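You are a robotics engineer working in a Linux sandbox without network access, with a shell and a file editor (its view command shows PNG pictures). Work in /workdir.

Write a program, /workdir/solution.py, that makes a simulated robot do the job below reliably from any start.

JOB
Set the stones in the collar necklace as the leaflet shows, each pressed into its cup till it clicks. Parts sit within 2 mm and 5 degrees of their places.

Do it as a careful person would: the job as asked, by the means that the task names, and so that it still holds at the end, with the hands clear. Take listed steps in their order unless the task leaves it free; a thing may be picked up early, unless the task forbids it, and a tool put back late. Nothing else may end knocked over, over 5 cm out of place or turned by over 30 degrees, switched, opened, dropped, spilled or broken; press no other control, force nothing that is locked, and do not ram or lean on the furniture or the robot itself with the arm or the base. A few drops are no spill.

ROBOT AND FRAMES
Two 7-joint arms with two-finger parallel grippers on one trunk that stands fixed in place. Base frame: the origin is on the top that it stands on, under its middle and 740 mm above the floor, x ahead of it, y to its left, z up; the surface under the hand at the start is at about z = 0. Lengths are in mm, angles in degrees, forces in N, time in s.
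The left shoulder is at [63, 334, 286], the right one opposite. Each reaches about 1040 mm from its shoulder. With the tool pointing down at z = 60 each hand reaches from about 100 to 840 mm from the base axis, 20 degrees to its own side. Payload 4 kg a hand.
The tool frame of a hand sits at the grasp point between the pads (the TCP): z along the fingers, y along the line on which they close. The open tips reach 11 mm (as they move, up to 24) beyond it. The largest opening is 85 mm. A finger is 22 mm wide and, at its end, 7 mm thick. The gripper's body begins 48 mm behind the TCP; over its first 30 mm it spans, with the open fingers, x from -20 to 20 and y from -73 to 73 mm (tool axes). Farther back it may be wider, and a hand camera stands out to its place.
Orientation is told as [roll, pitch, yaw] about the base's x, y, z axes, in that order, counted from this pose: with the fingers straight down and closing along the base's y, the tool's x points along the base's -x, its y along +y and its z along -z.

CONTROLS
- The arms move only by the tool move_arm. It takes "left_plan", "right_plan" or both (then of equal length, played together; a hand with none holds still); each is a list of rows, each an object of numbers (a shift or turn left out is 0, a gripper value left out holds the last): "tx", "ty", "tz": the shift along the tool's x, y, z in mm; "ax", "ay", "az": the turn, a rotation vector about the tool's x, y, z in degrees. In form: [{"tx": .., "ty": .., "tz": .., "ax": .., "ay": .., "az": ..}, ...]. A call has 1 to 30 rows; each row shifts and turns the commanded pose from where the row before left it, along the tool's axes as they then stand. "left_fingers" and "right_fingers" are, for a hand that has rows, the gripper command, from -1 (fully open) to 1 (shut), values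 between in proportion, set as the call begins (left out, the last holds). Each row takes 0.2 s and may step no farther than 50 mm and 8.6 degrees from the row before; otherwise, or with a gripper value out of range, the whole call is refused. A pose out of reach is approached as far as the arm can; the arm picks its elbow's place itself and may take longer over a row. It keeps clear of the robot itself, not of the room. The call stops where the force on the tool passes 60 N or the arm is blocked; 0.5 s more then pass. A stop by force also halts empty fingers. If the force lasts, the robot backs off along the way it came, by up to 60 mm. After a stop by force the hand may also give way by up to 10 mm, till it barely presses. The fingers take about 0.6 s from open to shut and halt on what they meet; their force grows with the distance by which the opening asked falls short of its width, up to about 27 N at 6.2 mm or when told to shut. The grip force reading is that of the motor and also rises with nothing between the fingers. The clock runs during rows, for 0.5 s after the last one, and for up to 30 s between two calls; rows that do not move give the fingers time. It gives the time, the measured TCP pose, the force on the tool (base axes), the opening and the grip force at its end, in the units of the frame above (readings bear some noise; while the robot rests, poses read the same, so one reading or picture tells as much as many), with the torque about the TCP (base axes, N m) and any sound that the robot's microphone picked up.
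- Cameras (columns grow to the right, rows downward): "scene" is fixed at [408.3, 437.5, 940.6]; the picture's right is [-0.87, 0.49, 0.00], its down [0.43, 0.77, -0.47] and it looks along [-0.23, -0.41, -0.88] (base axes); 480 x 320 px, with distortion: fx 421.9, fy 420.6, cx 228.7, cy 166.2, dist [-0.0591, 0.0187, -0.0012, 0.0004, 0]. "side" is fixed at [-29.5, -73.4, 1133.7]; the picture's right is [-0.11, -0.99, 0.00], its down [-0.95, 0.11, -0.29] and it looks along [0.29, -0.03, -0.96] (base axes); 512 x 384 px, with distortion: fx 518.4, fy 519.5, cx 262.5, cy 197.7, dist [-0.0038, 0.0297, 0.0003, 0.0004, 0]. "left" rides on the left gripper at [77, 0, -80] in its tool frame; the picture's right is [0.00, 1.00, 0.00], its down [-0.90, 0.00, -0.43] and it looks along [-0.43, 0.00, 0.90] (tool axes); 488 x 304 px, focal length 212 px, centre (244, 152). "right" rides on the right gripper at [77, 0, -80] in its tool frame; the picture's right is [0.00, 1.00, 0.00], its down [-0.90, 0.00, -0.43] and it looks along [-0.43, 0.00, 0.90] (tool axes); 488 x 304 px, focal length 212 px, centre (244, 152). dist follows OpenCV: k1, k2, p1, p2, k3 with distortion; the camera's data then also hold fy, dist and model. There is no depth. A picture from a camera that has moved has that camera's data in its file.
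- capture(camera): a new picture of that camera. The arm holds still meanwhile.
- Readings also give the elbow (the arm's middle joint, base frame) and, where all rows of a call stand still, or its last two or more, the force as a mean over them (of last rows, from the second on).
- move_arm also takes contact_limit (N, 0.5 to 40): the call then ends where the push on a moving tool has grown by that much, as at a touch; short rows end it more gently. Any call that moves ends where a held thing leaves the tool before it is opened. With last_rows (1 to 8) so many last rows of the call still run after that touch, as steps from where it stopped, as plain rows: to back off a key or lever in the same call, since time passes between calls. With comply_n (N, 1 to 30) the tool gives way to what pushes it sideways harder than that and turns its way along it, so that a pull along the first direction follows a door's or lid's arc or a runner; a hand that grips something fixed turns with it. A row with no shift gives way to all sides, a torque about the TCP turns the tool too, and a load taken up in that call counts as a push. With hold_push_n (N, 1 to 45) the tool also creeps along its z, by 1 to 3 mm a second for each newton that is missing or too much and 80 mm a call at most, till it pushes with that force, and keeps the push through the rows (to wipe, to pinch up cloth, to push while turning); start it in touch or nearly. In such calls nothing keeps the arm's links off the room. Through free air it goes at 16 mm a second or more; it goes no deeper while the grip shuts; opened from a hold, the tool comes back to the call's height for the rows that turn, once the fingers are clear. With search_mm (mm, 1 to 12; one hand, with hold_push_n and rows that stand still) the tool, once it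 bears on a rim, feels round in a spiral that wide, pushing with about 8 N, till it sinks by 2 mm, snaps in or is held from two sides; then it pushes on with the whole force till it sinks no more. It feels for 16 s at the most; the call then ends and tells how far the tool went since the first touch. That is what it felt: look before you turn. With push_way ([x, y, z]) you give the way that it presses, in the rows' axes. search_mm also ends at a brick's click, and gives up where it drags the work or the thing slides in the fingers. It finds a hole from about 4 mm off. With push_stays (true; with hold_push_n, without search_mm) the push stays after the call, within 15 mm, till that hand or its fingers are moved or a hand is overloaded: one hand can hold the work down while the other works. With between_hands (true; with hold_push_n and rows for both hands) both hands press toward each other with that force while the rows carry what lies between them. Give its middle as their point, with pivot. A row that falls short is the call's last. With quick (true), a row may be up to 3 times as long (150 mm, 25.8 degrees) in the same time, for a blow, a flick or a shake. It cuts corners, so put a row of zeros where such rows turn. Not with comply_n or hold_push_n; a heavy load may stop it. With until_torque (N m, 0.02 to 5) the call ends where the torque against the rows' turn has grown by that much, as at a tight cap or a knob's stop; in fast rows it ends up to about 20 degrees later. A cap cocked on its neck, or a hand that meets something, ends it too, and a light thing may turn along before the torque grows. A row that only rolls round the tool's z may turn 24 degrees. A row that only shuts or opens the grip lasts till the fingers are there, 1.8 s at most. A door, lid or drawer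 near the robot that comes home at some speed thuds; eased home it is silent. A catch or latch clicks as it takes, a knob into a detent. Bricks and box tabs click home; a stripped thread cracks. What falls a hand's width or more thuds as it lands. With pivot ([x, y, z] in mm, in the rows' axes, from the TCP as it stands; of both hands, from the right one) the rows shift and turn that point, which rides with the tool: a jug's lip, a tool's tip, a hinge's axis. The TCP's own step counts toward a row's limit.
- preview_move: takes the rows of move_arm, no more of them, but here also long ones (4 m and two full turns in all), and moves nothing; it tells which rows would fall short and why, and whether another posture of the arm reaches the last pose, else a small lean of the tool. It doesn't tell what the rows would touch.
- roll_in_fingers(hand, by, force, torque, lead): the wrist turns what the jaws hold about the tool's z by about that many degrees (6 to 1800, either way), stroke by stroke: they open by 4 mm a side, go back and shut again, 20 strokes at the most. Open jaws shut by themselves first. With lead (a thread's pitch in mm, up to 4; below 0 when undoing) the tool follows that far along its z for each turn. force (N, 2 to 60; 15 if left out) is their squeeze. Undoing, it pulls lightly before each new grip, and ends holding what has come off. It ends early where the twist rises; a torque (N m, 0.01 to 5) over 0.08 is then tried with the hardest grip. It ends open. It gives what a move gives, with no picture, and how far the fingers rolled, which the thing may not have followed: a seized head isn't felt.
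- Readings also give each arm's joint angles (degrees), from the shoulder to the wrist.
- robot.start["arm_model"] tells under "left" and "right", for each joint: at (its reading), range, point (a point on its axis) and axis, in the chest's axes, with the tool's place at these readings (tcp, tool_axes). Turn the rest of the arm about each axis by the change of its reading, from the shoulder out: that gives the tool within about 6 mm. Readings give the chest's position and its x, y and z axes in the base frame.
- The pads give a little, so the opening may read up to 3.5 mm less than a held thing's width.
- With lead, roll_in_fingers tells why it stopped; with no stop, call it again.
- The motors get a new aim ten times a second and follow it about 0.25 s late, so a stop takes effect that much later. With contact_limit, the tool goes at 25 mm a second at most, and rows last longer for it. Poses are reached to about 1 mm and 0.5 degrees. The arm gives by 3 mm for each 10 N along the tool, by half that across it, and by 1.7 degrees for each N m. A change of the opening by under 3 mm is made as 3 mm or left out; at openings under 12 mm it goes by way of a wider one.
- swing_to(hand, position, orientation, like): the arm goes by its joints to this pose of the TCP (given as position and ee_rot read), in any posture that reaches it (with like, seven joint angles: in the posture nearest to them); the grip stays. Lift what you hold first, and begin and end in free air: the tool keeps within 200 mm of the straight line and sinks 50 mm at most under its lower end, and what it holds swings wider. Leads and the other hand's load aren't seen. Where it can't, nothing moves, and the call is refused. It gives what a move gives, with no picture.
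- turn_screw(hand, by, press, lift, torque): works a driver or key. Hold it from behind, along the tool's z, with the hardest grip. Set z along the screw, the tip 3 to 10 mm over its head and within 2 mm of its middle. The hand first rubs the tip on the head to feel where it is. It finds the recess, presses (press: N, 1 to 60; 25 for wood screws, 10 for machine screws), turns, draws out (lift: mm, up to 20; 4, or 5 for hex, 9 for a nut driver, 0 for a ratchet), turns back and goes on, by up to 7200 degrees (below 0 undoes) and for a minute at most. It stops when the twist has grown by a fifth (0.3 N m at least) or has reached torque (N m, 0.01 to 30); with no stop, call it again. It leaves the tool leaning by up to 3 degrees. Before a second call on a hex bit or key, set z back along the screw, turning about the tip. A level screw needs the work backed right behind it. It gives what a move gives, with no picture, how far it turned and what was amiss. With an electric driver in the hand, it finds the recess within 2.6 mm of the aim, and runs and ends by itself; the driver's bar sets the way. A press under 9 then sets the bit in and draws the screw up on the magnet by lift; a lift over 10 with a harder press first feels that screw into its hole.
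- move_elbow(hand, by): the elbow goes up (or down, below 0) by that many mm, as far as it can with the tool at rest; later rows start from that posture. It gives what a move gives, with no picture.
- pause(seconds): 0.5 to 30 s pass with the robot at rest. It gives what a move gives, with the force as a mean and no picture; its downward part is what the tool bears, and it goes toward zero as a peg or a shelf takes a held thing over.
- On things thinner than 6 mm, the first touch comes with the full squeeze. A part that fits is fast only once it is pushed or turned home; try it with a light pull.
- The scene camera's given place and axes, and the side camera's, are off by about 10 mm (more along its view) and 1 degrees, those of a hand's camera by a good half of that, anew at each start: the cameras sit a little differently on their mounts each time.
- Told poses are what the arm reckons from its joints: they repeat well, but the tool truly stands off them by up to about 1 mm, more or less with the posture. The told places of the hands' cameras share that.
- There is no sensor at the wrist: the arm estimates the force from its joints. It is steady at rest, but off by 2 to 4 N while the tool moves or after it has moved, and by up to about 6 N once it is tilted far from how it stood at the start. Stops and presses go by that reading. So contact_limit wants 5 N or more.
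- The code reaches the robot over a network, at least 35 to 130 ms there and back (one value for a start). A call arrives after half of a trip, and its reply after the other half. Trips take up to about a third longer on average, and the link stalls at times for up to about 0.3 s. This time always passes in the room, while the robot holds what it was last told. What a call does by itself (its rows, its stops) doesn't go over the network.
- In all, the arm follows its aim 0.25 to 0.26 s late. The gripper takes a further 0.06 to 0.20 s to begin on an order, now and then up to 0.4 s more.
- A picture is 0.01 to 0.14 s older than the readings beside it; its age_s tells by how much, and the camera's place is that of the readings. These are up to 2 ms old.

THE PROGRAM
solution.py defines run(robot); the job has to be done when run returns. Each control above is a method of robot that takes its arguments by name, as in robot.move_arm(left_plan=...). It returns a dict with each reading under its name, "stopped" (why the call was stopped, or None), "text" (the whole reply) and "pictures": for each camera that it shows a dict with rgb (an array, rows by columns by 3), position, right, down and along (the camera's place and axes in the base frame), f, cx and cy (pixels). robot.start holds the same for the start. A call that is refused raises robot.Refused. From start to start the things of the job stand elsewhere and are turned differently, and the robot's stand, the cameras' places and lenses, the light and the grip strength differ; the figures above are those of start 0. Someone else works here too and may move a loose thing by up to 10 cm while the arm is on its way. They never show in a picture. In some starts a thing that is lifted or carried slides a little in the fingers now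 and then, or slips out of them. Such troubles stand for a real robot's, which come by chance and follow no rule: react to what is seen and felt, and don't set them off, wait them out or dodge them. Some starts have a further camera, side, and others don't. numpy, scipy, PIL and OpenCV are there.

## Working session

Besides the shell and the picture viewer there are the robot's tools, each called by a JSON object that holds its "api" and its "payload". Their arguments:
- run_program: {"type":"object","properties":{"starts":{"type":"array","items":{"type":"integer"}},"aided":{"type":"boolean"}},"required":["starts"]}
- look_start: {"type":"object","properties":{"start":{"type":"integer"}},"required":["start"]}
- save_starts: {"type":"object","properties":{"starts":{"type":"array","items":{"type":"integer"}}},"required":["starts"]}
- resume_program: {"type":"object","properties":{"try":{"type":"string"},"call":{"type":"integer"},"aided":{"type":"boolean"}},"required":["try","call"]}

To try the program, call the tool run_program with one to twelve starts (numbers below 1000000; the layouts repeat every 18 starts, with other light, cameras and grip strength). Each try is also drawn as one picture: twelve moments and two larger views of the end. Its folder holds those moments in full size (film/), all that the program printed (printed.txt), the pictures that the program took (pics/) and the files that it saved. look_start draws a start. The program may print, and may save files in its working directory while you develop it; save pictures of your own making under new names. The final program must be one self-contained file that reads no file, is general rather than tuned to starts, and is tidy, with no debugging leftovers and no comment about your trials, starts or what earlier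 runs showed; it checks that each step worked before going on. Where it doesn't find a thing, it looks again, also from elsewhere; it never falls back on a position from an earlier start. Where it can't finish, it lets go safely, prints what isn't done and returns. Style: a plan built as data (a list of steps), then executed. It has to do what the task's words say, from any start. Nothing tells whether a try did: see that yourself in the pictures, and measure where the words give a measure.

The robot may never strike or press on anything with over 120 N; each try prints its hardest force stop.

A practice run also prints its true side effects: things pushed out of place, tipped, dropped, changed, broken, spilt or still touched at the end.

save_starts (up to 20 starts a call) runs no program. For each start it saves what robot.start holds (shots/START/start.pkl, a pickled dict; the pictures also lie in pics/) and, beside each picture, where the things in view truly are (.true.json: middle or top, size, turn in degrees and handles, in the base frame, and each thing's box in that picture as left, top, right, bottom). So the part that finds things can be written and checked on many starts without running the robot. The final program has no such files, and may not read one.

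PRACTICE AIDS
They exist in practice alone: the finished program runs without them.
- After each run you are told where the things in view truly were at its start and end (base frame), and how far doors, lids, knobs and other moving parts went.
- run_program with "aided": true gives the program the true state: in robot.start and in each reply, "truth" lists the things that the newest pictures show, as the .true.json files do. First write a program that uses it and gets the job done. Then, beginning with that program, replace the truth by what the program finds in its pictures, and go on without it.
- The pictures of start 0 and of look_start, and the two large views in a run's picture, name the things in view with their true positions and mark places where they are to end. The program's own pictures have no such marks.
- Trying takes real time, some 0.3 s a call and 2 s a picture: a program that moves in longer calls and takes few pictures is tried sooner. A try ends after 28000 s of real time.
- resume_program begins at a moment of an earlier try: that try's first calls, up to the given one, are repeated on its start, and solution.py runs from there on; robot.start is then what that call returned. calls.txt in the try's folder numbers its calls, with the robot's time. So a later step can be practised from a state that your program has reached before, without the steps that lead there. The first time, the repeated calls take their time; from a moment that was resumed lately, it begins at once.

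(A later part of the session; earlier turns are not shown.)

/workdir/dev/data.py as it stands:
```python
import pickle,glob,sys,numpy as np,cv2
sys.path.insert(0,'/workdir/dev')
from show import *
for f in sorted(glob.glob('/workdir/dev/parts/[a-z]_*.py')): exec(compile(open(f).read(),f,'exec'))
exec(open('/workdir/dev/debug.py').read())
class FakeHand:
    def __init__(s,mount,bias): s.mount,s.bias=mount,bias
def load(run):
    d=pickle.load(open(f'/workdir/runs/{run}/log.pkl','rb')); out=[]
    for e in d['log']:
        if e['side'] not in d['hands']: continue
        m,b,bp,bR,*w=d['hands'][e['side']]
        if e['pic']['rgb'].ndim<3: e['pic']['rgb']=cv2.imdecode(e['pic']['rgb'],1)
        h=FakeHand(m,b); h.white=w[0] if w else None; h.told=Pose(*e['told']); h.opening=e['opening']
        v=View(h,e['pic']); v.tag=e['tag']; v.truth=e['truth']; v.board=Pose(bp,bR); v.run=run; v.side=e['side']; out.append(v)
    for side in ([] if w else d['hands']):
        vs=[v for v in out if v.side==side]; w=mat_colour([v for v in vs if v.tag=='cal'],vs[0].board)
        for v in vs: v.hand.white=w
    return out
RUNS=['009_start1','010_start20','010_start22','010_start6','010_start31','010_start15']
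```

```bash
cd /workdir; cat dev/parts/c_necklace.py dev/parts/d_stones.py
```

```text
# ------------------------------------------------------------------------------------------------
# Seeing the necklace
# ------------------------------------------------------------------------------------------------

CUP_OUTLINES = {kind: grown(outline, RIM_WIDTH) for kind, outline in OUTLINES.items()}


@dataclass(eq=False)
class Cup:
    step: int
    kind: str
    place: np.ndarray       # in the board's frame, at the height of the rim
    filled: bool = False


def board_pose(x, y, yaw):
    """The board's frame: under the middle of the neck ring, x toward the pendant."""
    return Pose(np.array([x, y, 0.0]), about_z(yaw))


def outside_box(points, box):
    """How far points of the board's frame lie outside a rectangle; below 0 inside it."""
    return np.maximum(np.maximum(box[0] - points[..., 0], points[..., 0] - box[1]),
                      np.maximum(box[2] - points[..., 1], points[..., 1] - box[3]))


def floor_under(board, points):
    local = board.local(points)
    return np.select([outside_box(local, PAD_BOX) < 0, outside_box(local, MAT_BOX) < 0], [PAD_Z, MAT_Z], TABLE_Z)


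def mat_colour(views, board):
    grid = level_grid(np.arange(-60, 180, 6), np.r_[-330:-130:6, 130:330:6], MAT_Z)
    seen = [(view, view.pixels(board(grid))) for view in views]
    colour = np.median(np.vstack([sample(view.rgb, pixels)[sample(view.free, pixels) > 0.99]
                                  for view, pixels in seen]), axis=0)
    return colour / colour[1]


def brightness(view):
    return cv2.GaussianBlur(view.rgb.astype(np.float32) @ np.float32([0.7, 0.3, 0]), (0, 0), 0.5)


def level_grid(xs, ys, z):
    return with_z(np.stack(np.meshgrid(xs, ys, indexing="ij"), axis=-1), z)


def match_necklace(view, cups, around, reach, yaws, scales=(1.0,)):
    """Slide the pattern of the cups over the rectified picture; the best match and its score."""
    cell, corner = 2.0, np.array([10.0, -100.0])
    pattern = np.zeros((86 * 4, 101 * 4), np.uint8)
    for cup in cups:
        fill_hull(pattern, ((CUP_OUTLINES[cup.kind] + cup.place[:2] - corner) / cell * 4 + 1.5)[:, ::-1], 255)
    pattern = cv2.resize(pattern, (101, 86), interpolation=cv2.INTER_AREA).astype(np.float32)
    pattern = cv2.GaussianBlur(pattern, (0, 0), 0.8)
    image = np.sqrt(brightness(view))
    image = np.where(view.free > 0.5, image, np.percentile(image, 10)).astype(np.float32)
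    centre = corner + np.array(pattern.shape) * cell / 2
    xs, ys = (np.arange(-reach, size * cell + reach, cell) for size in pattern.shape)
    best = (-1.0, None, 1.0)
    for yaw, scale in itertools.product(yaws, scales):
        frame = Pose(with_z(around[:2], 0), about_z(yaw))
        grid = level_grid((xs + corner[0] - centre[0]) * scale, (ys + corner[1] - centre[1]) * scale, RIM_Z)
        flat = cv2.GaussianBlur(sample(image, view.pixels(frame(grid))), (0, 0), 0.6)
        _, score, _, (column, row) = cv2.minMaxLoc(cv2.matchTemplate(flat, pattern, cv2.TM_CCOEFF_NORMED))
        if score > best[0]:
            origin = frame(with_z((np.array([xs[row], ys[column]]) - centre) * scale, 0))
            best = (score, board_pose(origin[0], origin[1], yaw), scale)
    return best


def measure_cup(view, image, board, kind, place, reach=2.0):
    """Fit a cup's bright rim near its expected place; the cup's middle, or None."""
    points, normals = along_outline(CUP_OUTLINES[kind], 48)
    design = np.column_stack([normals, np.ones(len(normals))])
    fit = np.zeros(3)       # shift along and across, and swelling by glare
    for span in (reach, 1.3, 1.0):
        offsets = np.arange(-span - 0.4, span + 0.41, 0.1)
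        line = (points + place[:2] + fit[:2])[:, None] + normals[:, None] * (offsets + fit[2])[:, None]
        pixels = view.pixels(board(with_z(line, RIM_Z)))
        profile = sample(image, pixels)
        fall = profile[:, :-8] - profile[:, 8:]
        peak = fall.argmax(axis=1)
        seen = (sample(view.free, pixels).min(axis=1) > 0.5) & (fall.max(axis=1) > 4)
        seen &= (peak > 0) & (peak < fall.shape[1] - 1)
        if seen.mean() < 0.6:
            return None
        found, weights = offsets[4:-4][peak], seen.astype(float)
        for _ in range(8):
            change = np.linalg.lstsq(design * weights[:, None], found * weights, rcond=None)[0]
            misses = found - design @ change
            weights = seen / np.sqrt(1 + (misses / 0.25) ** 2)
        fit += change
    if (seen & (abs(misses) < 0.5)).mean() < 0.62 or abs(fit[2]) > 0.8:
        return None
    return board(place + [fit[0], fit[1], 0])


def sight_cups(view, board, cups, scale=1.0, reach=2.0):
    """The empty cups that a picture shows, as pairs of cup and pixel."""
    image, sightings = brightness(view), []
    for cup in cups:
        middle = measure_cup(view, image, board, cup.kind, cup.place * [scale, scale, 1], reach)
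        if middle is not None:
            sightings.append((cup, view.pixels(middle)))
    return sightings


def adjust(sighted, board):
    """The camera's mount and the board's pose that best explain the cups in several pictures."""
    def misses(values):
        pose, parts = board_pose(*values[6:9]), [values[:6] / [6, 6, 10, 1, 1, 1]]
        for (view, sightings), error in zip(sighted, values[9:].reshape(-1, 6)):
            camera = view.camera_with(values[:6]).shifted(-view.hand.bias) @ Pose(error[:3], turn(error[3:]))
            pixels = view.pixels(pose([cup.place for cup, _ in sightings]), camera)
            parts += [(pixels - [pixel for _, pixel in sightings]).ravel() / 0.15,
                      error / [0.25, 0.25, 0.25, 0.04, 0.04, 0.04]]
        return np.concatenate(parts)

    start = np.concatenate([sighted[0][0].hand.mount, board.p[:2], [bearing(board.R[:, 0])],
                            np.zeros(6 * len(sighted))])
    result = least_squares(misses, start, loss="soft_l1", f_scale=2.0, max_nfev=40)
    return result.x[:6], board_pose(*result.x[6:9]), float(np.median(abs(result.fun)))


# ------------------------------------------------------------------------------------------------
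# Seeing the stones
# ------------------------------------------------------------------------------------------------

# Rings of a stone's crown as (scale of the outline, height above the underside).
CUT_CROWN = [(0.94, 7.9), (0.81, 10.0), (0.5, STONE_HEIGHT)]
DOMED_CROWN = [(0.93, 8.6), (0.86, 9.9), (0.62, 11.3), (0.3, STONE_HEIGHT)]
MIDDLE = np.array([0.0, 0.0, 5.2])      # a stone's centre of mass

# Weights of red, green and blue that make a gem stand out from mat, wood and gold, and its hue.
GEM_COLOURS = {
    "teardrop": ((0.9, -1.32, 0.42), 9), "round": ((0.9, -1.32, 0.42), 28),
    "square": ((0.9, -1.32, 0.42), 58), "hexagon": ((-0.7, 0.4, 0.3), 125),
    "oval": ((-0.9, 1.32, -0.42), 183),
}
DIRECTIONS = polygon(1, 1, 36)


class Shape:
    """A kind of stone as a convex body: origin in its underside, z toward the gem."""

    def __init__(self, kind):
        outline = OUTLINES[kind]
        crown = DOMED_CROWN if kind == "pearl" else CUT_CROWN
        rings = [with_z(grown(outline, -CHAMFER), 0), with_z(outline, CHAMFER), with_z(outline, BAND_TOP)]
        rings += [with_z(outline * scale, z) for scale, z in crown]
        self.corners = np.vstack(rings)
        self.radius = np.linalg.norm(self.corners - MIDDLE, axis=1).max()
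        index = np.arange(len(self.corners)).reshape(len(rings), -1)
        after = np.roll(index, -1, axis=1)
        faces = [(index[0, ::-1], "gold"), (index[-1], "gem")]
        for ring in (0, 1, *range(3, len(rings) - 1)):
            quads = np.column_stack([index[ring], after[ring], after[ring + 1], index[ring + 1]])
            faces += [(quad, "gold" if ring < 2 else "gem") for quad in quads]
        loops = [self.corners[face] for face, _ in faces]
        areas = np.array([np.cross(loop, np.roll(loop, -1, axis=0)).sum(axis=0) / 2 for loop in loops])
        self.normals, self.areas = unit(areas), np.linalg.norm(areas, axis=1)
        self.gold = np.array([part == "gold" for _, part in faces])
        self.touches = np.zeros((len(faces), len(self.corners)), np.float32)
        self.rests = {}     # the orientations in which it can lie on a level surface
        for row, (face, _), loop, normal in zip(self.touches, faces, loops, self.normals):
            row[face] = 1
            inward = np.cross(normal, unit(np.roll(loop, -1, axis=0) - loop))
            if ((MIDDLE - loop) * inward).sum(axis=1).min() > -0.3:
                tilt = angle_between(normal, -UP)
                rest = turn([0, tilt, 0]) @ about_z(-bearing(normal))
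                self.rests[round(tilt), round(bearing(normal)) % SYMMETRY[kind]] = rest


SHAPES = {kind: Shape(kind) for kind in OUTLINES}


@dataclass(eq=False)
class Stone:
    kind: str               # None while only its gold has been seen
    middle: np.ndarray
    pose: Pose = None       # known once it has been measured from close by
    views: list = field(default_factory=list)
    failures: int = 0


def balanced(view):
    return cv2.GaussianBlur((view.rgb / view.hand.white).astype(np.float32), (0, 0), 0.6)


def chroma(colours):
    logs = np.log(np.maximum(colours, 0) + 4)
    return logs[..., 0] - logs[..., 1], logs[..., 2] - logs[..., 1]


def gem_signal(colours, kind):
    if kind != "pearl":
        return colours @ np.float32(GEM_COLOURS[kind][0]) * ~is_gold(colours)
    red, blue = chroma(colours)
    pale = np.clip((blue + 0.22) / 0.09, 0, 1) * np.clip((0.25 - np.maximum(abs(red), blue)) / 0.1, 0, 1)
    return colours[..., 1] * pale


def is_gold(colours):
    red, blue = chroma(colours)
    return (blue < np.clip(-0.22 - 2.5 * red, -0.5, -0.22)) & (red > -0.1) & (red < -0.6 * blue)


def disc(size):
    return cv2.getStructuringElement(cv2.MORPH_ELLIPSE, (size, size))


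def blobs(mask):
    count, labels = cv2.connectedComponents(mask.astype(np.uint8), connectivity=4)
    for label, box in enumerate(find_objects(labels), 1):
        rows, columns = np.nonzero(labels[box] == label)
        yield rows + box[0].start, columns + box[1].start


def in_reach(board, point):
    """Whether a loose stone can lie there: on the table before the leaflet, off the robot's feet."""
    return (-40 < point[0] < board.p[0] - MAT_BOX[0] + 5 and -560 < point[1] < 400
            and all(np.linalg.norm(point[:2] - COLUMNS[:, :2], axis=1) > COLUMNS[:, 2]))


def on_floor(view, board, pixel, height):
    """The middle of a stone of which this pixel shows a point at that height."""
    for level in (PAD_Z, MAT_Z, TABLE_Z):
        point = view.on_level(pixel, level + height)
        if floor_under(board, point + with_z(polygon(3, 3, 8), 0)).max() >= level:
            return with_z(point[:2], level + 6)


def mat_brightness(view, board, colours):
    """How bright the mat would look in each place of the picture, shadows included."""
    rows, columns = np.mgrid[0:colours.shape[0]:4, 0:colours.shape[1]:4]
    floor = floor_under(board, view.on_level(np.dstack([columns, rows]), MAT_Z))
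    light = colours[::4, ::4, 1] / np.select([floor == PAD_Z, floor == MAT_Z], [0.51, 1.0], 1.68)
    free = view.free[::4, ::4] > 0.5
    light = median_filter(np.where(free, light, np.median(light[free])), 15)
    return cv2.resize(light, colours.shape[1::-1])


def spot_stones(view, board):
    """All that looks like a stone in a picture; of gold on the pad the cups can't be told apart."""
    colours = balanced(view)
    red, blue = chroma(colours)
    white = gem_signal(colours, "pearl") > 1.5 * mat_brightness(view, board, colours)
    coloured = (np.hypot(red, blue) > 0.3) & (blue > -0.17 - 0.05 * red) & (colours.max(axis=2) > 25)
    masks = [("gem", coloured, 25), ("pearl", white, 35), (None, is_gold(colours), 35)]
    stones, sights = [], []
    for look, mask, least in masks:
        for rows, columns in blobs(mask & (view.free > 0.5)):
            if len(rows) < 12:
                continue
            pixels = np.column_stack([columns, rows]).astype(float)
            middle = on_floor(view, board, pixels.mean(axis=0), 8)
            distance = np.linalg.norm(middle - view.camera.p)
            rays = unit(view.rays(pixels))
            area = ((rays @ view.camera.R[:, 2]) ** 3).sum() * (distance / view.focal) ** 2
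            spread = abs(np.linalg.eigvalsh(np.cov(rays.T * distance))) ** 0.5
            glare = look == "pearl" and np.percentile(view.rgb[rows, columns, 0], 30) > 215
            if (not (least < area < 520 and spread[1] > 1.3 and spread[2] < 9 and view.covers(middle))
                    or not in_reach(board, middle) or (middle[2] > PAD_Z and (look is None or glare))
                    or any(np.linalg.norm(other - unit(rays.mean(axis=0))) * distance < 13 for other in sights)):
                continue
            kind = look
            if look == "gem":
                strong = np.argsort(np.hypot(red, blue)[rows, columns])[len(rows) // 2:]
                hue = bearing([np.median(part[rows, columns][strong]) for part in (red, blue)])
                kind = min(GEM_COLOURS, key=lambda name: abs(wrap(GEM_COLOURS[name][1] - hue)))
            stones.append(Stone(kind, middle))
            sights.append(unit(rays.mean(axis=0)))
    return stones


class Sighting:
    """The outlines of a stone's gem, of its gold and of the whole, across the line of sight.

    An outline is kept as its extent in each of the DIRECTIONS, in mm at the stone's distance.
    """
    CELL, HALF = 0.25, 24.0

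    def __init__(self, view, middle, kind, with_gold=True, reach=18.0):
        sight = unit(middle - view.camera.p)
        right = unit(np.cross(view.camera.R[:, 1], sight))
        self.eye = Pose(view.camera.p, np.column_stack([right, np.cross(sight, right), sight]))
        self.distance = np.linalg.norm(middle - view.camera.p)
        steps = np.arange(-self.HALF, self.HALF, self.CELL)
        grid = level_grid(steps, steps, self.distance)
        pixels = view.pixels(self.eye(grid))
        colours = sample(balanced(view), pixels)
        offset = np.linalg.norm(grid[..., :2], axis=-1)
        free = (sample(view.free, pixels) > 0.5) & (offset < reach)
        gem = np.zeros_like(free)
        if kind is not None:
            signal = gem_signal(colours, kind) * free
            strong = np.percentile(signal[offset < 8], 80)
            if strong > (60 if kind == "pearl" else 12):
                gem = self.nearest(signal > strong * {"pearl": 0.6, "hexagon": 0.2}.get(kind, 0.4), offset)
        gold = is_gold(colours) & free & with_gold
        whole = self.nearest(cv2.morphologyEx((gem | gold).astype(np.uint8), cv2.MORPH_CLOSE, disc(13)), offset)
        gem, gold = gem & whole, gold & whole & ~gem
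        self.area = whole.sum() * self.CELL ** 2
        self.gold_share = gold.sum() / max(gold.sum() + gem.sum(), 1) if with_gold else None
        share = self.gold_share or 0.0
        parts = {part: mask for part, mask, large in (("gem", gem, share < 0.75), ("gold", gold, share > 0.3),
                                                      ("whole", whole, share > 0.3)) if large}
        clear = cv2.erode(free.astype(np.uint8), disc(5))
        self.outlines = {}
        for part, mask in parts.items():
            if mask.sum() * self.CELL ** 2 > 20:
                extents = grid[mask][:, :2] @ DIRECTIONS.T
                self.outlines[part] = (extents.max(axis=0), clear[mask][extents.argmax(axis=0)].astype(float))
        if self.outlines:
            self.middle = self.eye(grid[whole].mean(axis=0))
        self.debug = colours, gem, gold  # DBG

    @staticmethod
    def nearest(mask, offset):
        """The blob that has most of itself near the middle, without thin strands."""
        mask = cv2.morphologyEx(mask.astype(np.uint8), cv2.MORPH_OPEN, disc(7))
        count, labels = cv2.connectedComponents(mask)
        if count < 2:
            return mask > 0
        return labels == 1 + np.bincount(labels.ravel(), np.exp(-(offset.ravel() / 8) ** 2))[1:].argmax()

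    def at_height(self, z):
        sight = self.middle - self.eye.p
        return self.eye.p + sight * (z - self.eye.p[2]) / sight[2]

    def misses(self, shape, rotations, places, centred=False):
        """By how much the stone in each of these poses would miss what was seen, in mm."""
        corners = self.eye.local(shape.corners @ rotations.transpose(0, 2, 1) + places[:, None])
        extents = (corners[..., :2] / corners[..., 2:] * self.distance) @ DIRECTIONS.T
        to_eye = np.einsum("hij,hi->hj", rotations, unit(self.eye.p - places - rotations @ MIDDLE))
        facing = np.maximum(to_eye @ shape.normals.T, 0)
        result = []
        for part, (seen, weights) in self.outlines.items():
            faces = {"whole": True, "gem": ~shape.gold, "gold": shape.gold}[part]
            shown = (facing * faces) @ shape.touches > 0
            result.append(seen - np.where(shown[..., None], extents, -10.0).max(axis=1))
        weights = np.concatenate([weights for _, weights in self.outlines.values()])
        result = np.hstack(result) * weights
        if centred:
            shifts = np.tile(DIRECTIONS, (len(self.outlines), 1)) * weights[:, None]
            result -= result @ shifts @ np.linalg.pinv(shifts)
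        result = result.reshape(len(places), len(self.outlines), -1)
        weights = weights.reshape(len(self.outlines), -1)
        swelling = np.clip(result.sum(axis=2) / (weights.sum(axis=1) + 2), -0.7, 0.7)     # by blur
        result = (result - swelling[..., None] * weights).reshape(len(places), -1)
        if self.gold_share is None:
            return result
        share = (facing * shape.gold) @ shape.areas / (facing @ shape.areas) - self.gold_share
        return np.hstack([result, np.tile(10 * (share - np.clip(share, -0.1, 0.25))[:, None], 6)])


def misfit(misses):
    """A mean of the misses that a few bad places don't spoil."""
    return np.mean(np.sqrt(misses ** 2 + 0.01) - 0.1, axis=-1)


def refine(sightings, shape, pose_of, count, prior=0.0):
    """Vary pose_of(values) from zeros till it matches the sightings; the pose and its misfit."""
    def misses(values):
        poses = [pose_of(row) for row in np.atleast_2d(values)]
        rotations, places = np.array([pose.R for pose in poses]), np.array([pose.p for pose in poses])
        return np.hstack([sighting.misses(shape, rotations, places) for sighting in sightings])

    values, nudges = np.zeros(count), np.vstack([np.zeros(count), np.eye(count), -np.eye(count)]) * 0.25
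    stiffness = np.broadcast_to(prior, count) ** 2
    for _ in range(12):
        tried = misses(values + nudges)
        slopes = (tried[1:count + 1] - tried[count + 1:]) / 0.5
        weighted = slopes / np.sqrt(1 + (tried[0] / 0.2) ** 2)
        step = np.linalg.solve(weighted @ slopes.T + np.diag(stiffness + 0.05),
                               weighted @ tried[0] + stiffness * values)
        values -= np.clip(step, -2, 2)
        if abs(step).max() < 0.02:
            break
    return pose_of(values), float(misfit(misses(values))[0])


def standing_on(shape, rotation, middle, level):
    lowest = (shape.corners @ rotation[2]).min()
    return Pose(with_z((middle - rotation @ MIDDLE)[:2], level - lowest), rotation)


def fit_stone(sightings, kind, board, leaning=False):
    """The pose in which a stone of this kind best matches the sightings, and its misfit."""
    shape, latest = SHAPES[kind], sightings[-1]
    rests = list(shape.rests.values())
    if leaning:
        rests = [turn([0, tilt, 0]) @ about_z(spin) for tilt in (25, 50, 75, 110, 150)
                 for spin in range(0, SYMMETRY[kind], 30)]
    rotations = np.array([about_z(yaw) @ rest for rest in rests for yaw in range(0, 360, 15)])
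    places = latest.middle - rotations @ MIDDLE
    rough = sum(misfit(sighting.misses(shape, rotations, places, centred=True)) for sighting in sightings)
    rough = rough.reshape(len(rests), -1)
    chosen = [rotations[rest * rough.shape[1] + rough[rest].argmin()] for rest in rough.min(axis=1).argsort()[:3]]
    near = latest.middle + with_z(polygon(14, 14, 8), 0)
    results = []
    for rotation, level in itertools.product(chosen, set(floor_under(board, near))):
        start = latest.at_height(level + 6)

        def pose_of(values):
            spin = turn(np.r_[values[3:], 0] * 5) @ about_z(values[2] * 5) if leaning else about_z(values[2] * 5)
            return standing_on(shape, spin @ rotation, start + [*values[:2], 0], level)

        pose, cost = refine(sightings, shape, pose_of, 5 if leaning else 3)
        corners = pose(shape.corners * [0.8, 0.8, 1])
        sunk = (floor_under(board, corners) - corners[:, 2]).max()
        borne = floor_under(board, pose(MIDDLE) + with_z(polygon(2, 2, 4), 0)).max() >= level
        unusual = abs(wrap(pose.tilt, 90)) > 1
        results.append((cost + 0.2 * (sunk > 4 or not borne) + 0.06 * unusual, pose))
    cost, pose = min(results, key=lambda result: result[0])
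    return pose, cost


def measure_stone(views, middle, kinds, board):
    """Which of these kinds the stone near middle is, how it lies, and the misfit; or None."""
    results = []
    for kind in kinds:
        sightings = [Sighting(view, middle, kind, with_gold=middle[2] < PAD_Z) for view in views]
        if all(sighting.outlines for sighting in sightings):
            pose, cost = fit_stone(sightings, kind, board)
            around = floor_under(board, pose(MIDDLE) + with_z(polygon(16, 16, 8), 0))
            if cost > 0.3 and len(views) > 1 and (np.ptp(around) > 0 or around[0] == PAD_Z):
                leaning, leaning_cost = fit_stone(sightings, kind, board, leaning=True)
                if leaning_cost < 0.7 * cost:
                    pose, cost = leaning, leaning_cost
            results.append((cost, kind, pose, sightings[-1]))
    if not results:
        return None
    cost, kind, pose, latest = min(results, key=lambda result: result[0])
    sharpened, _ = refine([latest], SHAPES[kind], lambda values: Pose(pose.p + [*values, 0], pose.R), 2)
    return kind, sharpened, cost


def measure_held(view, kind, held):
    """Where the stone sits in the tool's frame, given about where; with the misfit, or None."""
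    sighting = Sighting(view, view.tool(held(MIDDLE)), kind, with_gold=False, reach=SHAPES[kind].radius + 4)
    if not sighting.outlines:
        return None
    start = view.tool @ held

    def pose_of(values):
        return Pose(start.p + [*values[:2], 0], about_z(5 * values[2] * (SYMMETRY[kind] > 30)) @ start.R)

    pose, cost = refine([sighting], SHAPES[kind], pose_of, 3)
    return view.tool.inverse() @ pose, cost
```

```bash
cd /workdir; cat dev/parts/e_plan.py; cat dev/debug.py; cat dev/p1.py
```

```text
# ------------------------------------------------------------------------------------------------
# Planning grips and ways
# ------------------------------------------------------------------------------------------------

# The hand behind its fingers as balls (x, y, z, radius) in the tool frame; the last is the camera.
HAND_BALLS = np.array([(0, 30, -58, 21), (0, -30, -58, 21), (0, 0, -62, 22), (0, 0, -95, 38),
                       (0, 0, -130, 42), (0, 0, -180, 44), (0, 0, -245, 44), (0, 0, -310, 46),
                       (77, 0, -90, 24)], float)
BALL_MARGIN = 14.0
TRAVEL_Z, HOVER = 88.0, 35.0
OPEN_MIDDLE = np.array([310.0, 0.0, 135.0])
PICK_SLACK, PUT_SLACK = 8.0, 5.0        # how much wider than the stone the fingers open
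BAND_MIDDLE = (CHAMFER + BAND_TOP) / 2
TIP_OVER_UNDERSIDE = 2.2                # keeps the fingertips off the rim while the stone sinks in
SPARE_PLACES = [(u, v, MAT_Z) for u in (-20, 30, 80, 130) for v in (-175, -230, -285)]


@functools.lru_cache(maxsize=None)
def hand_probes(opening):
    """Points of the fingers and the balls of the hand, as (x, y, z, radius) in the tool frame."""
    tip, inner = tip_reach(opening), opening / 2
    finger = np.vstack([
        box_corners((-11, -4, 4, 11), (inner, inner + PAD_THICKNESS), (tip, tip - 10, tip - 22)),
        box_corners((-8, 0, 8), (inner + 14,), (tip - 6, tip - 18, tip - 30)),
        box_corners((-15, 15), (inner + 1, inner + 12, inner + 24), (tip - 40,))])
    return np.vstack([with_z(finger, 0), with_z(finger * [1, -1, 1], 0), HAND_BALLS])


class Room:
    """What the hand has to keep clear of, as upright prisms."""

    def __init__(self, board, cups, stones):
        self.board = board
        posts = [(*board(cup.place)[:2], np.linalg.norm(CUP_OUTLINES[cup.kind], axis=1).max(), RIM_Z)
                 for cup in cups]
        posts += [(*board(cup.place)[:2], np.linalg.norm(OUTLINES[cup.kind], axis=1).max(), HOME_Z + STONE_HEIGHT)
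                  for cup in cups if cup.filled]
        for stone in stones:
            flat = stone.pose is not None and stone.pose.tilt < 5
            radius = np.linalg.norm(OUTLINES[stone.kind or "teardrop"], axis=1).max()
            posts.append((*stone.middle[:2], radius + (0.5 if flat else 2.0), stone.middle[2] + (7 if flat else 11)))
        self.posts = np.vstack([COLUMNS, posts])

    def gap(self, poses, opening):
        """The least sideways gap between the hand in these poses and what it doesn't pass over."""
        probes = hand_probes(round(opening))
        points = np.vstack([pose(probes[:, :3]) for pose in poses])
        radius = np.tile(probes[:, 3], len(poses))
        bottom = points[:, 2] - radius - np.where(radius > 0, 4.0, 0.2)
        local = self.board.local(points)
        to_leaflet = local[:, 0] - MAT_BOX[0] + 10 + 0.3 * points[:, 2]
        sides = np.column_stack([
            np.linalg.norm(points[:, None, :2] - self.posts[:, :2], axis=2) - self.posts[:, 2],
            outside_box(local, MAT_BOX), outside_box(local, PAD_BOX), to_leaflet, np.full(len(points), -50.0)])
        tops = np.r_[self.posts[:, 3], MAT_Z, PAD_Z, 280.0, TABLE_Z]
        return float((np.where(bottom[:, None] < tops, sides, 200.0).min(axis=1)
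                      - radius - BALL_MARGIN * (radius > 0)).min())

    def awkwardness(self, hand, pose, opening):
        """A cost of working at a pose and of hovering over it; infinite where that can't be done."""
        poses = [pose, pose.shifted(HOVER * UP)]
        strain = max(hand.strain(each) for each in poses)
        gap = self.gap(poses, opening) if strain < 0.95 else 0.0
        return 2 * strain ** 2 + 0.25 * max(0.0, 6 - gap) if gap > 1 else np.inf

    def way(self, hand, start, end, opening):
        """The poses of a way from start to end that passes over the stones, or None."""
        def raised(pose):
            return pose.at_height(max(pose.p[2], TRAVEL_Z))

        def drawn_out(pose):
            offset = OPEN_MIDDLE - pose.p
            return pose.shifted(offset * min(1.0, 120 / np.linalg.norm(offset))).at_height(OPEN_MIDDLE[2])

        def righted(pose):
            return tool_pose(pose.p, yaw_and_lean(pose.R)[0])

        choices = [(raised,), (raised, righted), (raised, drawn_out), (raised, drawn_out, righted),
                   (raised, drawn_out, drawn_out, righted)]
        if np.linalg.norm(end.p - start.p) < 40:
            choices.insert(0, ())
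        allowed = min(0.5, self.gap([start], opening)), max(1.0, hand.strain(start))
        for stages in choices:
            out, back = ([*itertools.accumulate(stages, lambda pose, stage: stage(pose), initial=pose)]
                         for pose in (start, end))
            way = hand.route(*out[1:], *back[::-1], start=start)
            if self.gap(way, opening) >= allowed[0] and max(map(hand.strain, way)) <= allowed[1]:
                return way
        return None


@dataclass
class Transfer:
    """How a hand takes a stone and where it lets go of it."""
    cost: float
    hand: Hand
    width: float
    held: Pose          # the stone in the tool's frame
    pick: Pose
    put: Pose = None
    cup: Cup = None


def grip_lines(stone):
    """The level lines along which fingers can close on the band: (point, direction, width)."""
    outline, pose = OUTLINES[stone.kind], stone.pose
    normals = edge_normals(outline)
    if 12 < pose.tilt < 168:
        normals = np.outer((1, -1), unit(np.cross(UP, pose.R[:, 2])) @ pose.R[:, :2])
    for normal in normals:
        across, along = outline @ normal, outline @ [-normal[1], normal[0]]
        faces = [along[across > across.max() - 0.3], along[across < across.min() + 0.3]]
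        low, high = max(face.min() for face in faces), min(face.max() for face in faces)
        if len(normals) == 2 or (high > low - 0.5 and min(map(len, faces)) > 1):
            point = normal * (across.max() + across.min()) / 2 + np.array([-normal[1], normal[0]]) * (low + high) / 2
            yield with_z(point, BAND_MIDDLE), with_z(normal, 0), float(np.ptp(across))


def pitch_pairs(stone, aim):
    """The pitches of the tool at taking and at letting go, with a cost for each pair."""
    tilt = stone.pose.tilt
    if aim != "turn":
        pitches = (0, 10, -10, 20, -20, 30, -30) + ((40, 50) if aim == "shift" else ())
        return [(pitch, pitch, (pitch / 25) ** 2) for pitch in pitches]
    turns = [(tilt - 90, 0.0)] if tilt > 130 else [(tilt - left, left / 25) for left in (0, 15, 28) if left < tilt]
    pairs = [(low, low + by, cost + (low / 35) ** 2 + ((low + by) / 70) ** 2)
             for by, cost in turns for low in range(-35, 1, 5) if low + by <= 72]
    return pairs + [(high, low, cost) for low, high, cost in pairs]


def grips(stone, aim):
    """Ways to hold the stone, as (cost, width, stone in the tool's frame, pitch at letting go)."""
    shape, pose = SHAPES[stone.kind], stone.pose
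    lines = list(grip_lines(stone))
    narrowest = min(width for _, _, width in lines)
    patch = box_corners((-1.5, 0, 1.5), (0,), np.linspace(-2.7, 2.7, 10))
    for (point, direction, width), (first, last, cost) in itertools.product(lines, pitch_pairs(stone, aim)):
        closing = unit((pose.R @ direction) * [1, 1, 0])
        turned = turn(closing * (last - first)) @ pose.R
        if aim == "turn" and angle_between(turned[:, 2], UP) > pose.tilt - abs(last - first) + 2:
            continue
        heights = [((point - shape.corners) @ rotation[2]).max() for rotation in (pose.R, turned)]
        rooms = heights[0] - 0.9, heights[1] - {"set": TIP_OVER_UNDERSIDE, "shift": 0.9, "turn": 0.3}[aim]
        rotation = tool_pose(point, bearing(closing) - 90, first).R.T @ pose.R
        touching = patch @ np.array([np.cross(direction, UP), direction, UP]) @ rotation.T
        if aim == "turn":       # a stone that is left on its side should lie low
            cost += 0.5 * (heights[1] - 7) * (pose.tilt > 130)
        else:
            cost += 0.4 * (width - narrowest)
        for offset in (0, 2, -2, 3.5, -3.5, 5, -5, 7.5, -7.5):
            depth = min(5.0, *((room - PAD_HALF_WIDTH * abs(np.sin(pitch)) - offset * np.sin(pitch)) / np.cos(pitch)
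                               for room, pitch in zip(rooms, np.radians([first, last]))))
            covered = np.mean((touching[:, 2] < depth) & (abs(touching[:, 0] + offset) < PAD_HALF_WIDTH))
            if covered >= 0.5:
                held = Pose(np.array([offset, 0, tip_reach(width) - depth]) - rotation @ point, rotation)
                yield cost + 5 * (1 - covered) + 0.06 * abs(offset), width, held, last


def puts(transfer, stone, pitch, cup, room):
    """The tool's poses at which it could let go: over the cup, or over a spare place on the mat."""
    board = room.board
    if cup is not None:
        for spin in range(0, 360, SYMMETRY[stone.kind]):
            yield Pose(board(with_z(cup.place[:2], SEATED_Z)), about_z(spin) @ board.R) @ transfer.held.inverse()
        return
    for place in board(SPARE_PLACES):
        if (np.linalg.norm(room.posts[:, :2] - place[:2], axis=1) - room.posts[:, 2]).min() > 28:
            for yaw in range(0, 360, 30):
                rotation = tool_pose(place, yaw, pitch).R @ transfer.held.R
                yield standing_on(SHAPES[stone.kind], rotation, place, MAT_Z) @ transfer.held.inverse()


def detour(hand, start, end):
    change = hand.polar(end) - hand.polar(start)
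    return abs(change[3]) / 250 + np.linalg.norm(end.p - start.p) / 600


def plan_transfers(stone, aim, cup, hands, room):
    """Transfers that set, turn or shift a stone, the best first."""
    holds, transfers = list(grips(stone, aim)), []
    for hand in hands:
        picks = []
        for cost, width, held, pitch in holds:
            pick = stone.pose @ held.inverse()
            cost += room.awkwardness(hand, pick, width + PICK_SLACK)
            if np.isfinite(cost):
                cost += 1.5 if hand.parked else detour(hand, hand.goal, pick) + 0.5 * (not hovers(hand, pick))
                picks.append((Transfer(cost, hand, width, held, pick), pitch))
        taken = []
        for transfer, pitch in sorted(picks, key=lambda pick: pick[0].cost):
            if len(taken) < 10 and all(abs(turn_vector(other.pick.R.T @ transfer.pick.R)).max() > 4 for other in taken):
                options = [(room.awkwardness(hand, put, transfer.width + PUT_SLACK) + detour(hand, transfer.pick, put), put)
                           for put in puts(transfer, stone, pitch, cup, room)]
                cost, transfer.put = min(options, key=lambda option: option[0], default=(np.inf, None))
                if np.isfinite(cost):
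                    transfer.cost, transfer.cup = transfer.cost + cost, cup
                    taken.append(transfer)
        transfers += taken
    return sorted(transfers, key=lambda transfer: transfer.cost)


def hovers(hand, pick):
    """Whether the hand stands about over this pose."""
    return (np.linalg.norm(hand.goal.p - pick.p - HOVER * UP) < 7
            and np.linalg.norm(turn_vector(hand.goal.R.T @ pick.R)) < 17)


def viewpoints(hand, point, distance, room, unlike=None):
    """Tool poses from which the camera sees a point from about that far, the best first."""
    options = []
    for twist, pitch, ahead in itertools.product(range(30, 331, 20), (0, 15, -15, 28, -28), (8, 20, 30)):
        pose = tool_pose(point, bearing(point - hand.shoulder) + twist, pitch)
        sight = pose.R @ turn([0, -ahead, 0]) @ UP
        pose = pose.shifted(-distance * sight - pose.R @ CAMERA_IN_TOOL)
        slant = angle_between(sight, -UP)
        if slant < 46 and pose.p[2] > 62:
            cost = room.awkwardness(hand, pose, 60) + (pitch / 30) ** 2 + (slant / 30) ** 2
            cost += 0 if hand.parked else detour(hand, hand.goal, pose)
            cost += 3 * (unlike is not None and angle_between(sight, point - unlike.camera.p) < 25)
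            options.append((cost, pose))
    return [pose for cost, pose in sorted(options, key=lambda option: option[0]) if np.isfinite(cost)]




import pickle, time
LOG=[]; LAST=[None]; TRUTH=[[]]; NCALL=[0]; VIEWS=[]; T0=time.time()
def fmt(x):
    if isinstance(x,np.ndarray): return '['+' '.join(f'{v:.1f}' if abs(v)>=10 else f'{v:.2f}' for v in x.ravel())+']'
    if isinstance(x,(float,np.floating)): return f'{x:.2f}'
    if isinstance(x,(tuple,list)): return '('+' '.join(fmt(v) for v in x)+')'
    return str(x)
def say(*a): print(f'#{NCALL[0]}',*[fmt(x) for x in a],flush=True)
def truth_near(p):
    T=[t for t in TRUTH[0] if 'stone' in t['name']]
    if not T: return ''
    t=min(T,key=lambda t:np.linalg.norm(t['centre']-p)); return f"T:{t['name'][:4]} {t['centre']} y{t['yaw']} t{t['tilt']}"
def truth_in_hand(view):
    T=[t for t in TRUTH[0] if 'stone' in t['name']]
    if not T: return ''
    t=min(T,key=lambda t:np.linalg.norm(t['centre']-view.tool([0,0,20]))); return view.tool.local(t['centre']),t['tilt']
class Logged:
    def __init__(s,r): s.r=r; s.start=r.start; s.Refused=r.Refused
    def __getattr__(s,n):
        def f(**k):
            rep=getattr(s.r,n)(**k); NCALL[0]+=1; LAST[0]=rep
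            if rep.get('truth') is not None and n=='capture': TRUTH[0]=rep['truth']
            if rep.get('heard') and 'snap' not in str(rep['heard']): say('   HEARD',rep['heard'])
            return rep
        return f
_look=Hand.look
def look(h):
    rep=h.robot.capture(camera=h.side); v=View(h,rep['pictures'][h.side])
    pic=dict(rep['pictures'][h.side]); pic['rgb']=cv2.imencode('.png',pic['rgb'])[1]
    VIEWS.append(dict(tag=NCALL[0],side=h.side,pic=pic,told=(h.told.p,h.told.R),opening=h.opening,truth=rep.get('truth'),joints=h.joints))
    return v
Hand.look=look
def dump(job):
    say('real time',time.time()-T0,'cpu',time.process_time())
    pickle.dump(dict(log=VIEWS,err=LOG,hands={h.side:(h.mount,h.bias,job.board.p,job.board.R,h.white) for h in job.hands if job.board is not None}),open('log.pkl','wb'))
def EXPERIMENT(job,put): return put
from data import *
import json,time
class Rb: start=pickle.load(open('../shots/0/start.pkl','rb'))
def layout(s):
    T={}
    for f in glob.glob(f'../shots/{s}/pics/*.true.json')+glob.glob(f'../shots/{s+18}/pics/*.true.json'):
        for t in json.load(open(f))['things']:
            if 'stone' in t['name']: T[tuple(t['centre'])]=t
    out=[]
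    for c,t in T.items():
        k=t['name'].split()[0]; R=about_z(t['yaw']-90)@turn([0,t['tilt'],0]); c=np.array(c,float)
        p=standing_on(SHAPES[k],R,c,10 if c[2]>13 else 0); out.append(Stone(k,p(MIDDLE),p))
    return out
if __name__=='__main__':
  for s in map(int,sys.argv[1:]):
    job=Job(Rb); job.board=board_pose(351.5 if s in(0,5,12,15) else 401.5,-118,180); job.stones=layout(s)
    for h in job.hands: h.parked=True
    line=[]
    for cup in job.cups:
        st=[x for x in job.stones if x.kind==cup.kind]
        if not st: continue
        st=st[0]; t0=time.time()
        for aim in (['turn'] if st.pose.tilt>12 else ['set'])+['shift']:
            T=plan_transfers(st,aim,cup if aim=='set' else None,job.hands,job.room(st))
            if T: break
        t=T[0] if T else None
        w=t and job.room(st).way(t.hand,t.pick,t.put.shifted(HOVER*UP),30)
        vp=[len(viewpoints(h,st.middle,140,job.room())) for h in job.hands]
        if not t or aim!='set' or t.cost>5.5 or not w or len(T)<4 or '-v' in sys.argv[0]:
            print(s,st.kind,st.middle.round(),round(st.pose.tilt),aim,len(T),t and (t.hand.side,round(t.cost,1),round(t.hand.polar(t.pick)[5]),round(t.hand.polar(t.put)[5]),fmt(t.held.p),round(t.width,1)),w and len(w),vp,round(time.time()-t0,1))
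        line.append(f"{t.hand.side[0]}{round(t.hand.polar(t.pick)[5])}" if t else '--')
        job.stones.remove(st); cup.filled=True
    print(s,' '.join(line))
```

```bash
cd /workdir; cat dev/parts/f_job.py
```

```text
# ------------------------------------------------------------------------------------------------
# Doing the job
# ------------------------------------------------------------------------------------------------

CLOSE_LOOK, WIDE_LOOK, LOOK_OPENING = 140.0, 225.0, 50.0
PRESS_FORCES = (26, 34, 42)
ATTEMPTS = 14


class Job:
    def __init__(self, robot):
        self.hands = [Hand(robot, side) for side in ("left", "right")]
        self.hand = self.hands[0]
        self.cups = [Cup(step, kind, np.array([u, v, RIM_Z])) for step, kind, u, v in PLAN]
        self.board = None
        self.stones = []
        self.carried = None     # the stone in the fingers, with its transfer

    def room(self, without=None):
        return Room(self.board, self.cups, [stone for stone in self.stones if stone is not without])

    # Getting ready

    def prepare(self):
        self.hands[1].park()
        self.find_necklace()
        self.calibrate()
        self.search(OPEN_MIDDLE, lambda: len(self.stones) >= len(self.cups))

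    def find_necklace(self):
        hand = self.hand
        for x, y in ((330, -80), (330, 80), (290, -220), (400, -80)):
            hand.move(*hand.route(tool_pose((x, y, 260), 180)), opening=FULL_OPENING)
            score, board, _ = match_necklace(hand.look(), self.cups, np.array([x - 70.0, y]), 160, range(0, 360, 5))
            if score > 0.55:
                self.board = board
                return
        raise Trouble("the necklace wasn't found")

    def calibrate(self):
        """Find the camera's mount from the cups, seen from all round, and the height by a touch."""
        hand, board, sighted = self.hand, self.board, []
        twists = sorted((60, 130, 200, 280), reverse=bool(hand.polar(hand.goal)[3] > 180))
        for twist in twists + [165, 95, 240]:
            middle = board([95, 0, 0])
            yaw = bearing(middle - hand.shoulder) + twist
            hand.move(*hand.route(tool_pose(middle + 20 * heading(yaw) + 125 * UP, yaw)), opening=FULL_OPENING)
            view = hand.look()
            _, seen, scale = match_necklace(view, self.cups, middle, 30, bearing(board.R[:, 0]) + np.arange(-4, 5),
                                            (1.0,) if sighted else np.arange(0.88, 1.13, 0.02))
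            sightings = sight_cups(view, seen, self.cups, scale, 3.0)
            if len(sightings) >= 2:
                sighted.append((view, sightings))
                hand.mount, board, _ = adjust(sighted, board)
            if len(sighted) >= 4:
                break
        else:
            raise Trouble("the cups can't be made out")
        views = [view for view, _ in sighted]
        self.feel_height(board([20, 0, PAD_Z]))
        for view in views:
            view.refresh()
        hand.mount, board, misses = adjust([(view, sight_cups(view, board, self.cups) or old) for view, old in sighted], board)
        say('calibrated', hand.side, hand.mount, hand.bias, board.p, bearing(board.R[:, 0]), misses)  # DBG
        if misses > 1.5:
            raise Trouble("the camera can't be calibrated")
        if not any(other.calibrated for other in self.hands):
            self.board = board
        hand.white, hand.calibrated = mat_colour(views, board), True
        for view in views:
            view.refresh()
            self.note(view)

    def feel_height(self, point):
        hand, z = self.hand, point[2] + tip_reach(0)
        above = tool_pose(with_z(point[:2], TRAVEL_Z), bearing(point - hand.shoulder) + 180)
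        hand.move(*hand.route(above), above.at_height(z + 6), opening=0)
        for _ in range(3):
            if hand.lower_to(z - 4, contact=5) and abs(hand.pose.p[2] - z) < 2.5:
                hand.bias[2] += hand.pose.p[2] - z
                break
        hand.move(above)

    def use(self, hand):
        if hand is not self.hand:
            say('switch to', hand.side)  # DBG
            self.retire()
            self.hand.park()
            self.hand = hand
            hand.unpark()
        if not hand.calibrated:
            self.calibrate()

    def retire(self):
        """Bring the working hand upright and high over the open middle of the table."""
        hand = self.hand
        twist = np.clip(hand.polar(hand.goal)[3], 80, 280)
        point = np.array([330.0, 30.0 * hand.outward, 220.0])
        pose = tool_pose(point, bearing(point - hand.shoulder) + twist)
        if not self.travel(pose):
            hand.move(hand.goal.shifted(60 * UP))
            hand.swing(pose)

    def travel(self, end, then=(), opening=None, without=None):
        """Go to a pose by a clear way, if there is one and the arm can go on from there."""
        hand, room, ways = self.hand, self.room(without), []
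        for start, stop in zip([hand.goal, end, *then], [end, *then]):
            ways.append(room.way(hand, start, stop, 30 if ways else opening or hand.opening))
            if ways[-1] is None:
                say('   no way', hand.polar(start), hand.polar(stop))  # DBG
                return False
        if not hand.can_follow(sum(ways, [])):
            return False
        hand.move(*ways[0], opening=opening)
        return True

    # Finding stones

    def look_at(self, point, distance, unlike=None):
        for hand in sorted(self.hands, key=lambda hand: hand.parked):
            poses = viewpoints(hand, point, distance, self.room(), unlike)
            if poses:
                self.use(hand)
            for pose in poses[:9:2]:
                if self.travel(pose, opening=FULL_OPENING if distance > CLOSE_LOOK else LOOK_OPENING):
                    view = hand.look()
                    self.note(view)
                    return view
        raise Trouble("there is no place to look from")

    def note(self, view):
        """Bring the list of loose stones up to date with a picture."""
        set_stones = [self.board(cup.place) for cup in self.cups if cup.filled]
        seen = [stone for stone in spot_stones(view, self.board)
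                if all(np.linalg.norm((stone.middle - place)[:2]) > 10 for place in set_stones)]
        for stone in list(self.stones):
            match = min(seen, key=lambda other: np.linalg.norm(other.middle - stone.middle), default=None)
            if match is not None and np.linalg.norm((match.middle - stone.middle)[:2]) < 14:
                seen.remove(match)
                if stone.pose is None:
                    stone.kind, stone.middle = match.kind or stone.kind, match.middle
            elif view.covers(stone.middle, 16) and np.linalg.norm(view.camera.p - stone.middle) < 200:
                self.stones.remove(stone)
        self.stones += seen

    def search(self, near, enough):
        """Look over the table, outward from a place, till enough has been found."""
        unseen = [point for point in level_grid(range(0, 480, 40), range(-490, 360, 40), MAT_Z).reshape(-1, 3)
                  if in_reach(self.board, point)]
        while unseen and not enough():
            target = min(unseen, key=lambda point: np.linalg.norm(point - near))
            patch = [point for point in unseen if np.linalg.norm(point - target) < 100]
            try:
                view = self.look_at(np.mean(patch, axis=0), WIDE_LOOK)
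            except Trouble:
                view = None
            unseen = [point for point in unseen if point is not target and not (view and view.covers(point))]
            say('  searched', np.mean(patch, axis=0), len(unseen), len(self.stones))  # DBG

    def measure(self, stone, view):
        """Fit the stone to this picture and the one before; tell whether it is clear how it lies."""
        kinds = [stone.kind]
        if stone.kind in (None, "pearl") and (stone.pose is None or stone.pose.tilt > 100):
            kinds = {cup.kind for cup in self.cups if not cup.filled}
        for views in [stone.views[-1:] + [view]] + [[view]] * bool(stone.views):
            result = measure_stone(views, stone.middle, kinds, self.board)
            say('  fit', stone.kind, len(views), result and (result[0], result[1](MIDDLE), result[1].tilt, bearing(result[1].R[:, 0]), result[2]), truth_near(stone.middle))  # DBG
            if result is not None and result[2] < 0.6:
                stone.kind, stone.pose, cost = result
                stone.middle, stone.views = stone.pose(MIDDLE), views
                return len(views) > 1 or (stone.pose.tilt < 1 and cost < 0.3)
        stone.pose, stone.views = None, [view]
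        return False

    def examine(self, stone):
        stone.views = []
        for _ in range(4):
            view = self.look_at(stone.middle, CLOSE_LOOK, unlike=stone.views[-1] if stone.views else None)
            if stone not in self.stones:
                return False
            if self.measure(stone, view):
                return True
        self.stones.remove(stone)
        return False

    def find(self, kind):
        """A loose stone of this kind, measured from close by."""
        def candidates():
            return [stone for stone in self.stones if stone.kind in (kind, None)]

        for _ in range(len(self.cups)):
            self.search(self.hand.goal.p, candidates)
            if not candidates():
                break
            stone = min(candidates(), key=lambda stone: (stone.kind is None, stone.failures,
                                                         np.linalg.norm(stone.middle - self.hand.goal.p)))
            if self.examine(stone) and stone.kind == kind:
                return stone
        raise Trouble(f"no loose {kind} stone was found")

    # Moving stones

    def approach(self, stone, cup):
        """Choose a transfer and hover over the stone, looking till the hand stands right for it."""
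        for _ in range(4):
            for transfer in self.transfers(stone, cup):
                if transfer.hand is self.hand and hovers(self.hand, transfer.pick):
                    return transfer
                self.use(transfer.hand)
                then = [transfer.pick, transfer.put.shifted(HOVER * UP), transfer.put]
                if self.travel(transfer.pick.shifted(HOVER * UP), then, LOOK_OPENING, without=stone):
                    break
            else:
                raise Trouble(f"there is no way to take the {stone.kind} stone")
            view = self.hand.look()
            self.note(view)
            if stone not in self.stones or not self.measure(stone, view) or stone.kind != cup.kind:
                raise Trouble("the stone doesn't lie as it did")
        raise Trouble("the stone can't be measured well")

    def transfers(self, stone, cup):
        aim = "turn" if stone.pose.tilt > 12 else "set" if stone.pose.tilt < 1 else "shift"
        for aim in dict.fromkeys((aim, "shift")):
            transfers = plan_transfers(stone, aim, cup if aim == "set" else None, self.hands, self.room(stone))
            say('  plan', aim, [(t.hand.side[0], round(t.cost, 1), round(t.hand.polar(t.pick)[5]), round(t.hand.polar(t.pick)[3])) for t in transfers[:6]], len(transfers))  # DBG
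            yield from sorted(transfers, key=lambda transfer: transfer.hand is not transfers[0].hand)

    def take(self, stone, transfer):
        hand, pick = self.hand, transfer.pick
        hand.move(pick.shifted(16 * UP), step=10, opening=transfer.width + PICK_SLACK)
        for _ in range(2):
            if not hand.move(pick, step=3, contact=7) or hand.pose.p[2] < pick.p[2] + 1.5:
                break
        else:
            raise Trouble("a finger came down on something")
        hand.grip(0)
        say('  took', hand.pose.p - pick.p, 'gap', hand.opening, transfer.width, 'held', transfer.held.p, 'pitch', hand.polar(pick)[5], hand.polar(transfer.put)[5], hand.joints)  # DBG
        self.stones.remove(stone)
        self.carried = stone, transfer
        if not -2.0 < hand.opening - transfer.width < 1.6:
            raise Trouble("the fingers didn't close on the stone's band")
        missed = hand.pose.local(pick.p) * [1, 0, 1]
        transfer.held = transfer.held.shifted(missed)

    def carry(self, pose):
        if not self.travel(pose):
            raise Trouble("there is no way to carry the stone")
        if self.hand.opening < self.carried[1].width - 2.5:
            raise Trouble("the stone has left the fingers")

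    def let_go(self):
        """Open a little and lift the fingers off the stone; where the stone was left."""
        (stone, transfer), hand = self.carried, self.hand
        middle = hand.pose(transfer.held(MIDDLE))
        hand.grip(max(hand.opening, transfer.width) + PUT_SLACK)
        self.carried = None
        self.stones.append(Stone(stone.kind, middle, failures=stone.failures))
        hand.move(hand.goal.shifted(18 * UP), step=6)
        return self.stones[-1]

    def put_down(self, transfer):
        hand = self.hand
        self.carry(transfer.put.shifted(8 * UP))
        hand.move(transfer.put.shifted(-2.5 * UP), step=1.5, contact=5)
        say('  put', hand.pose.p - transfer.put.p, hand.force, hand.joints)  # DBG
        self.let_go().failures = -1

    def aim_at_cup(self, transfer):
        """Look at the cup and the held stone; the tool's pose that seats the one in the other."""
        hand, cup, put = self.hand, transfer.cup, transfer.put
        ahead = unit(put.R[:, 0] * [1, 1, 0])
        for back in (20, 38, 55):
            self.carry(put.shifted(HOVER * UP - (back + max(0, 25 * put.R[2, 0])) * ahead))
            view = hand.look()
            middle = measure_cup(view, brightness(view), self.board, cup.kind, cup.place, 2.5)
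            seen = measure_held(view, cup.kind, transfer.held)
            say('  hover cup', None if middle is None else middle - self.board(cup.place), 'held', seen and (seen[0].p - transfer.held.p, turn_vector(seen[0].R @ transfer.held.R.T), seen[1]), 'true', truth_in_hand(view), transfer.held([0, 0, 6]))  # DBG
            if middle is not None and seen is not None and seen[1] < 0.35:
                stone = put @ seen[0]
                spin = wrap(bearing(self.board.R[:, 0]) - bearing(stone.R[:, 0]), SYMMETRY[cup.kind])
                return Pose(with_z(middle[:2], SEATED_Z), about_z(spin) @ stone.R) @ seen[0].inverse()
        raise Trouble("the cup or the held stone can't be made out")

    def seat(self, transfer):
        hand = self.hand
        for _ in range(3):
            put = self.aim_at_cup(transfer)
            put = EXPERIMENT(self, put)  # DBG
            hand.move(put.shifted(18 * UP), put.shifted(6 * UP), step=20)
            touched = hand.move(put.shifted(-3 * UP), step=1.2, contact=6)
            say('  seat', touched, hand.pose.p - put.p, hand.force, hand.sounds[-1:])  # DBG
            if hand.pose.p[2] > put.p[2] + 0.8:
                hand.push(10, search_mm=3)
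                say('  search', hand.pose.p - put.p, hand.force, LAST[0]['text'][-400:])  # DBG
            if hand.pose.p[2] < put.p[2] + 0.8:
                return
        raise Trouble("the stone doesn't sink into its cup")

    def press(self, stone, cup):
        """Press the seated stone home with the shut fingertips."""
        hand, top = self.hand, SEATED_Z + STONE_HEIGHT + tip_reach(0)
        pose = tool_pose(with_z(stone.middle[:2], top), yaw_and_lean(hand.goal.R)[0])
        hand.move(pose.shifted(10 * UP), opening=0)
        hand.grip(0)
        hand.sounds.clear()
        hand.lower_to(top - 3)
        say('  top', hand.pose.p - pose.p, hand.force, hand.opening)  # DBG
        for force in PRESS_FORCES:
            hand.push(force)
            say('  press', hand.pose.p - pose.p, hand.force, hand.sounds)  # DBG
            if any("snap" in sound for sound in hand.sounds):
                cup.filled = True
                self.stones.remove(stone)
                break
        hand.move(hand.goal.at_height(TRAVEL_Z))
        if not cup.filled:
            raise Trouble("the stone didn't snap in")

    def recover(self):
        """Get the hand free, and lay down what it may still hold."""
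        hand = self.hand
        if self.carried is not None:
            stone, transfer = self.carried
            if hand.opening > 6:
                hand.lower_to(hand.goal.p[2] - 70)
                self.let_go()
            self.carried = None
        hand.move(hand.goal.at_height(max(hand.goal.p[2], TRAVEL_Z)))

    def fill(self, cup):
        for _ in range(ATTEMPTS):
            stone = None
            try:
                stone = self.find(cup.kind)
                transfer = self.approach(stone, cup)
                self.take(stone, transfer)
                if transfer.cup is None:
                    self.put_down(transfer)
                    continue
                self.seat(transfer)
                self.press(self.let_go(), cup)
                return
            except Trouble as trouble:
                print(f"step {cup.step}, {cup.kind}: {trouble}; trying again")
                if stone is not None:
                    stone.failures += 1
                self.recover()
        raise Trouble(f"a {cup.kind} stone couldn't be set")


def run(robot):
    robot = Logged(robot)  # DBG
    job = Job(robot)
    try:
        job.prepare()
        for cup in job.cups:
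            say('CUP', cup.kind, cup.place)  # DBG
            job.fill(cup)
    except Trouble as trouble:
        print(f"Stopped: {trouble}.")
    finally:  # DBG
        dump(job)  # DBG
    job.retire()
    empty = [f"step {cup.step} {cup.kind}" for cup in job.cups if not cup.filled]
    print("Not done: " + ", ".join(empty) if empty else "All stones are set.")
```

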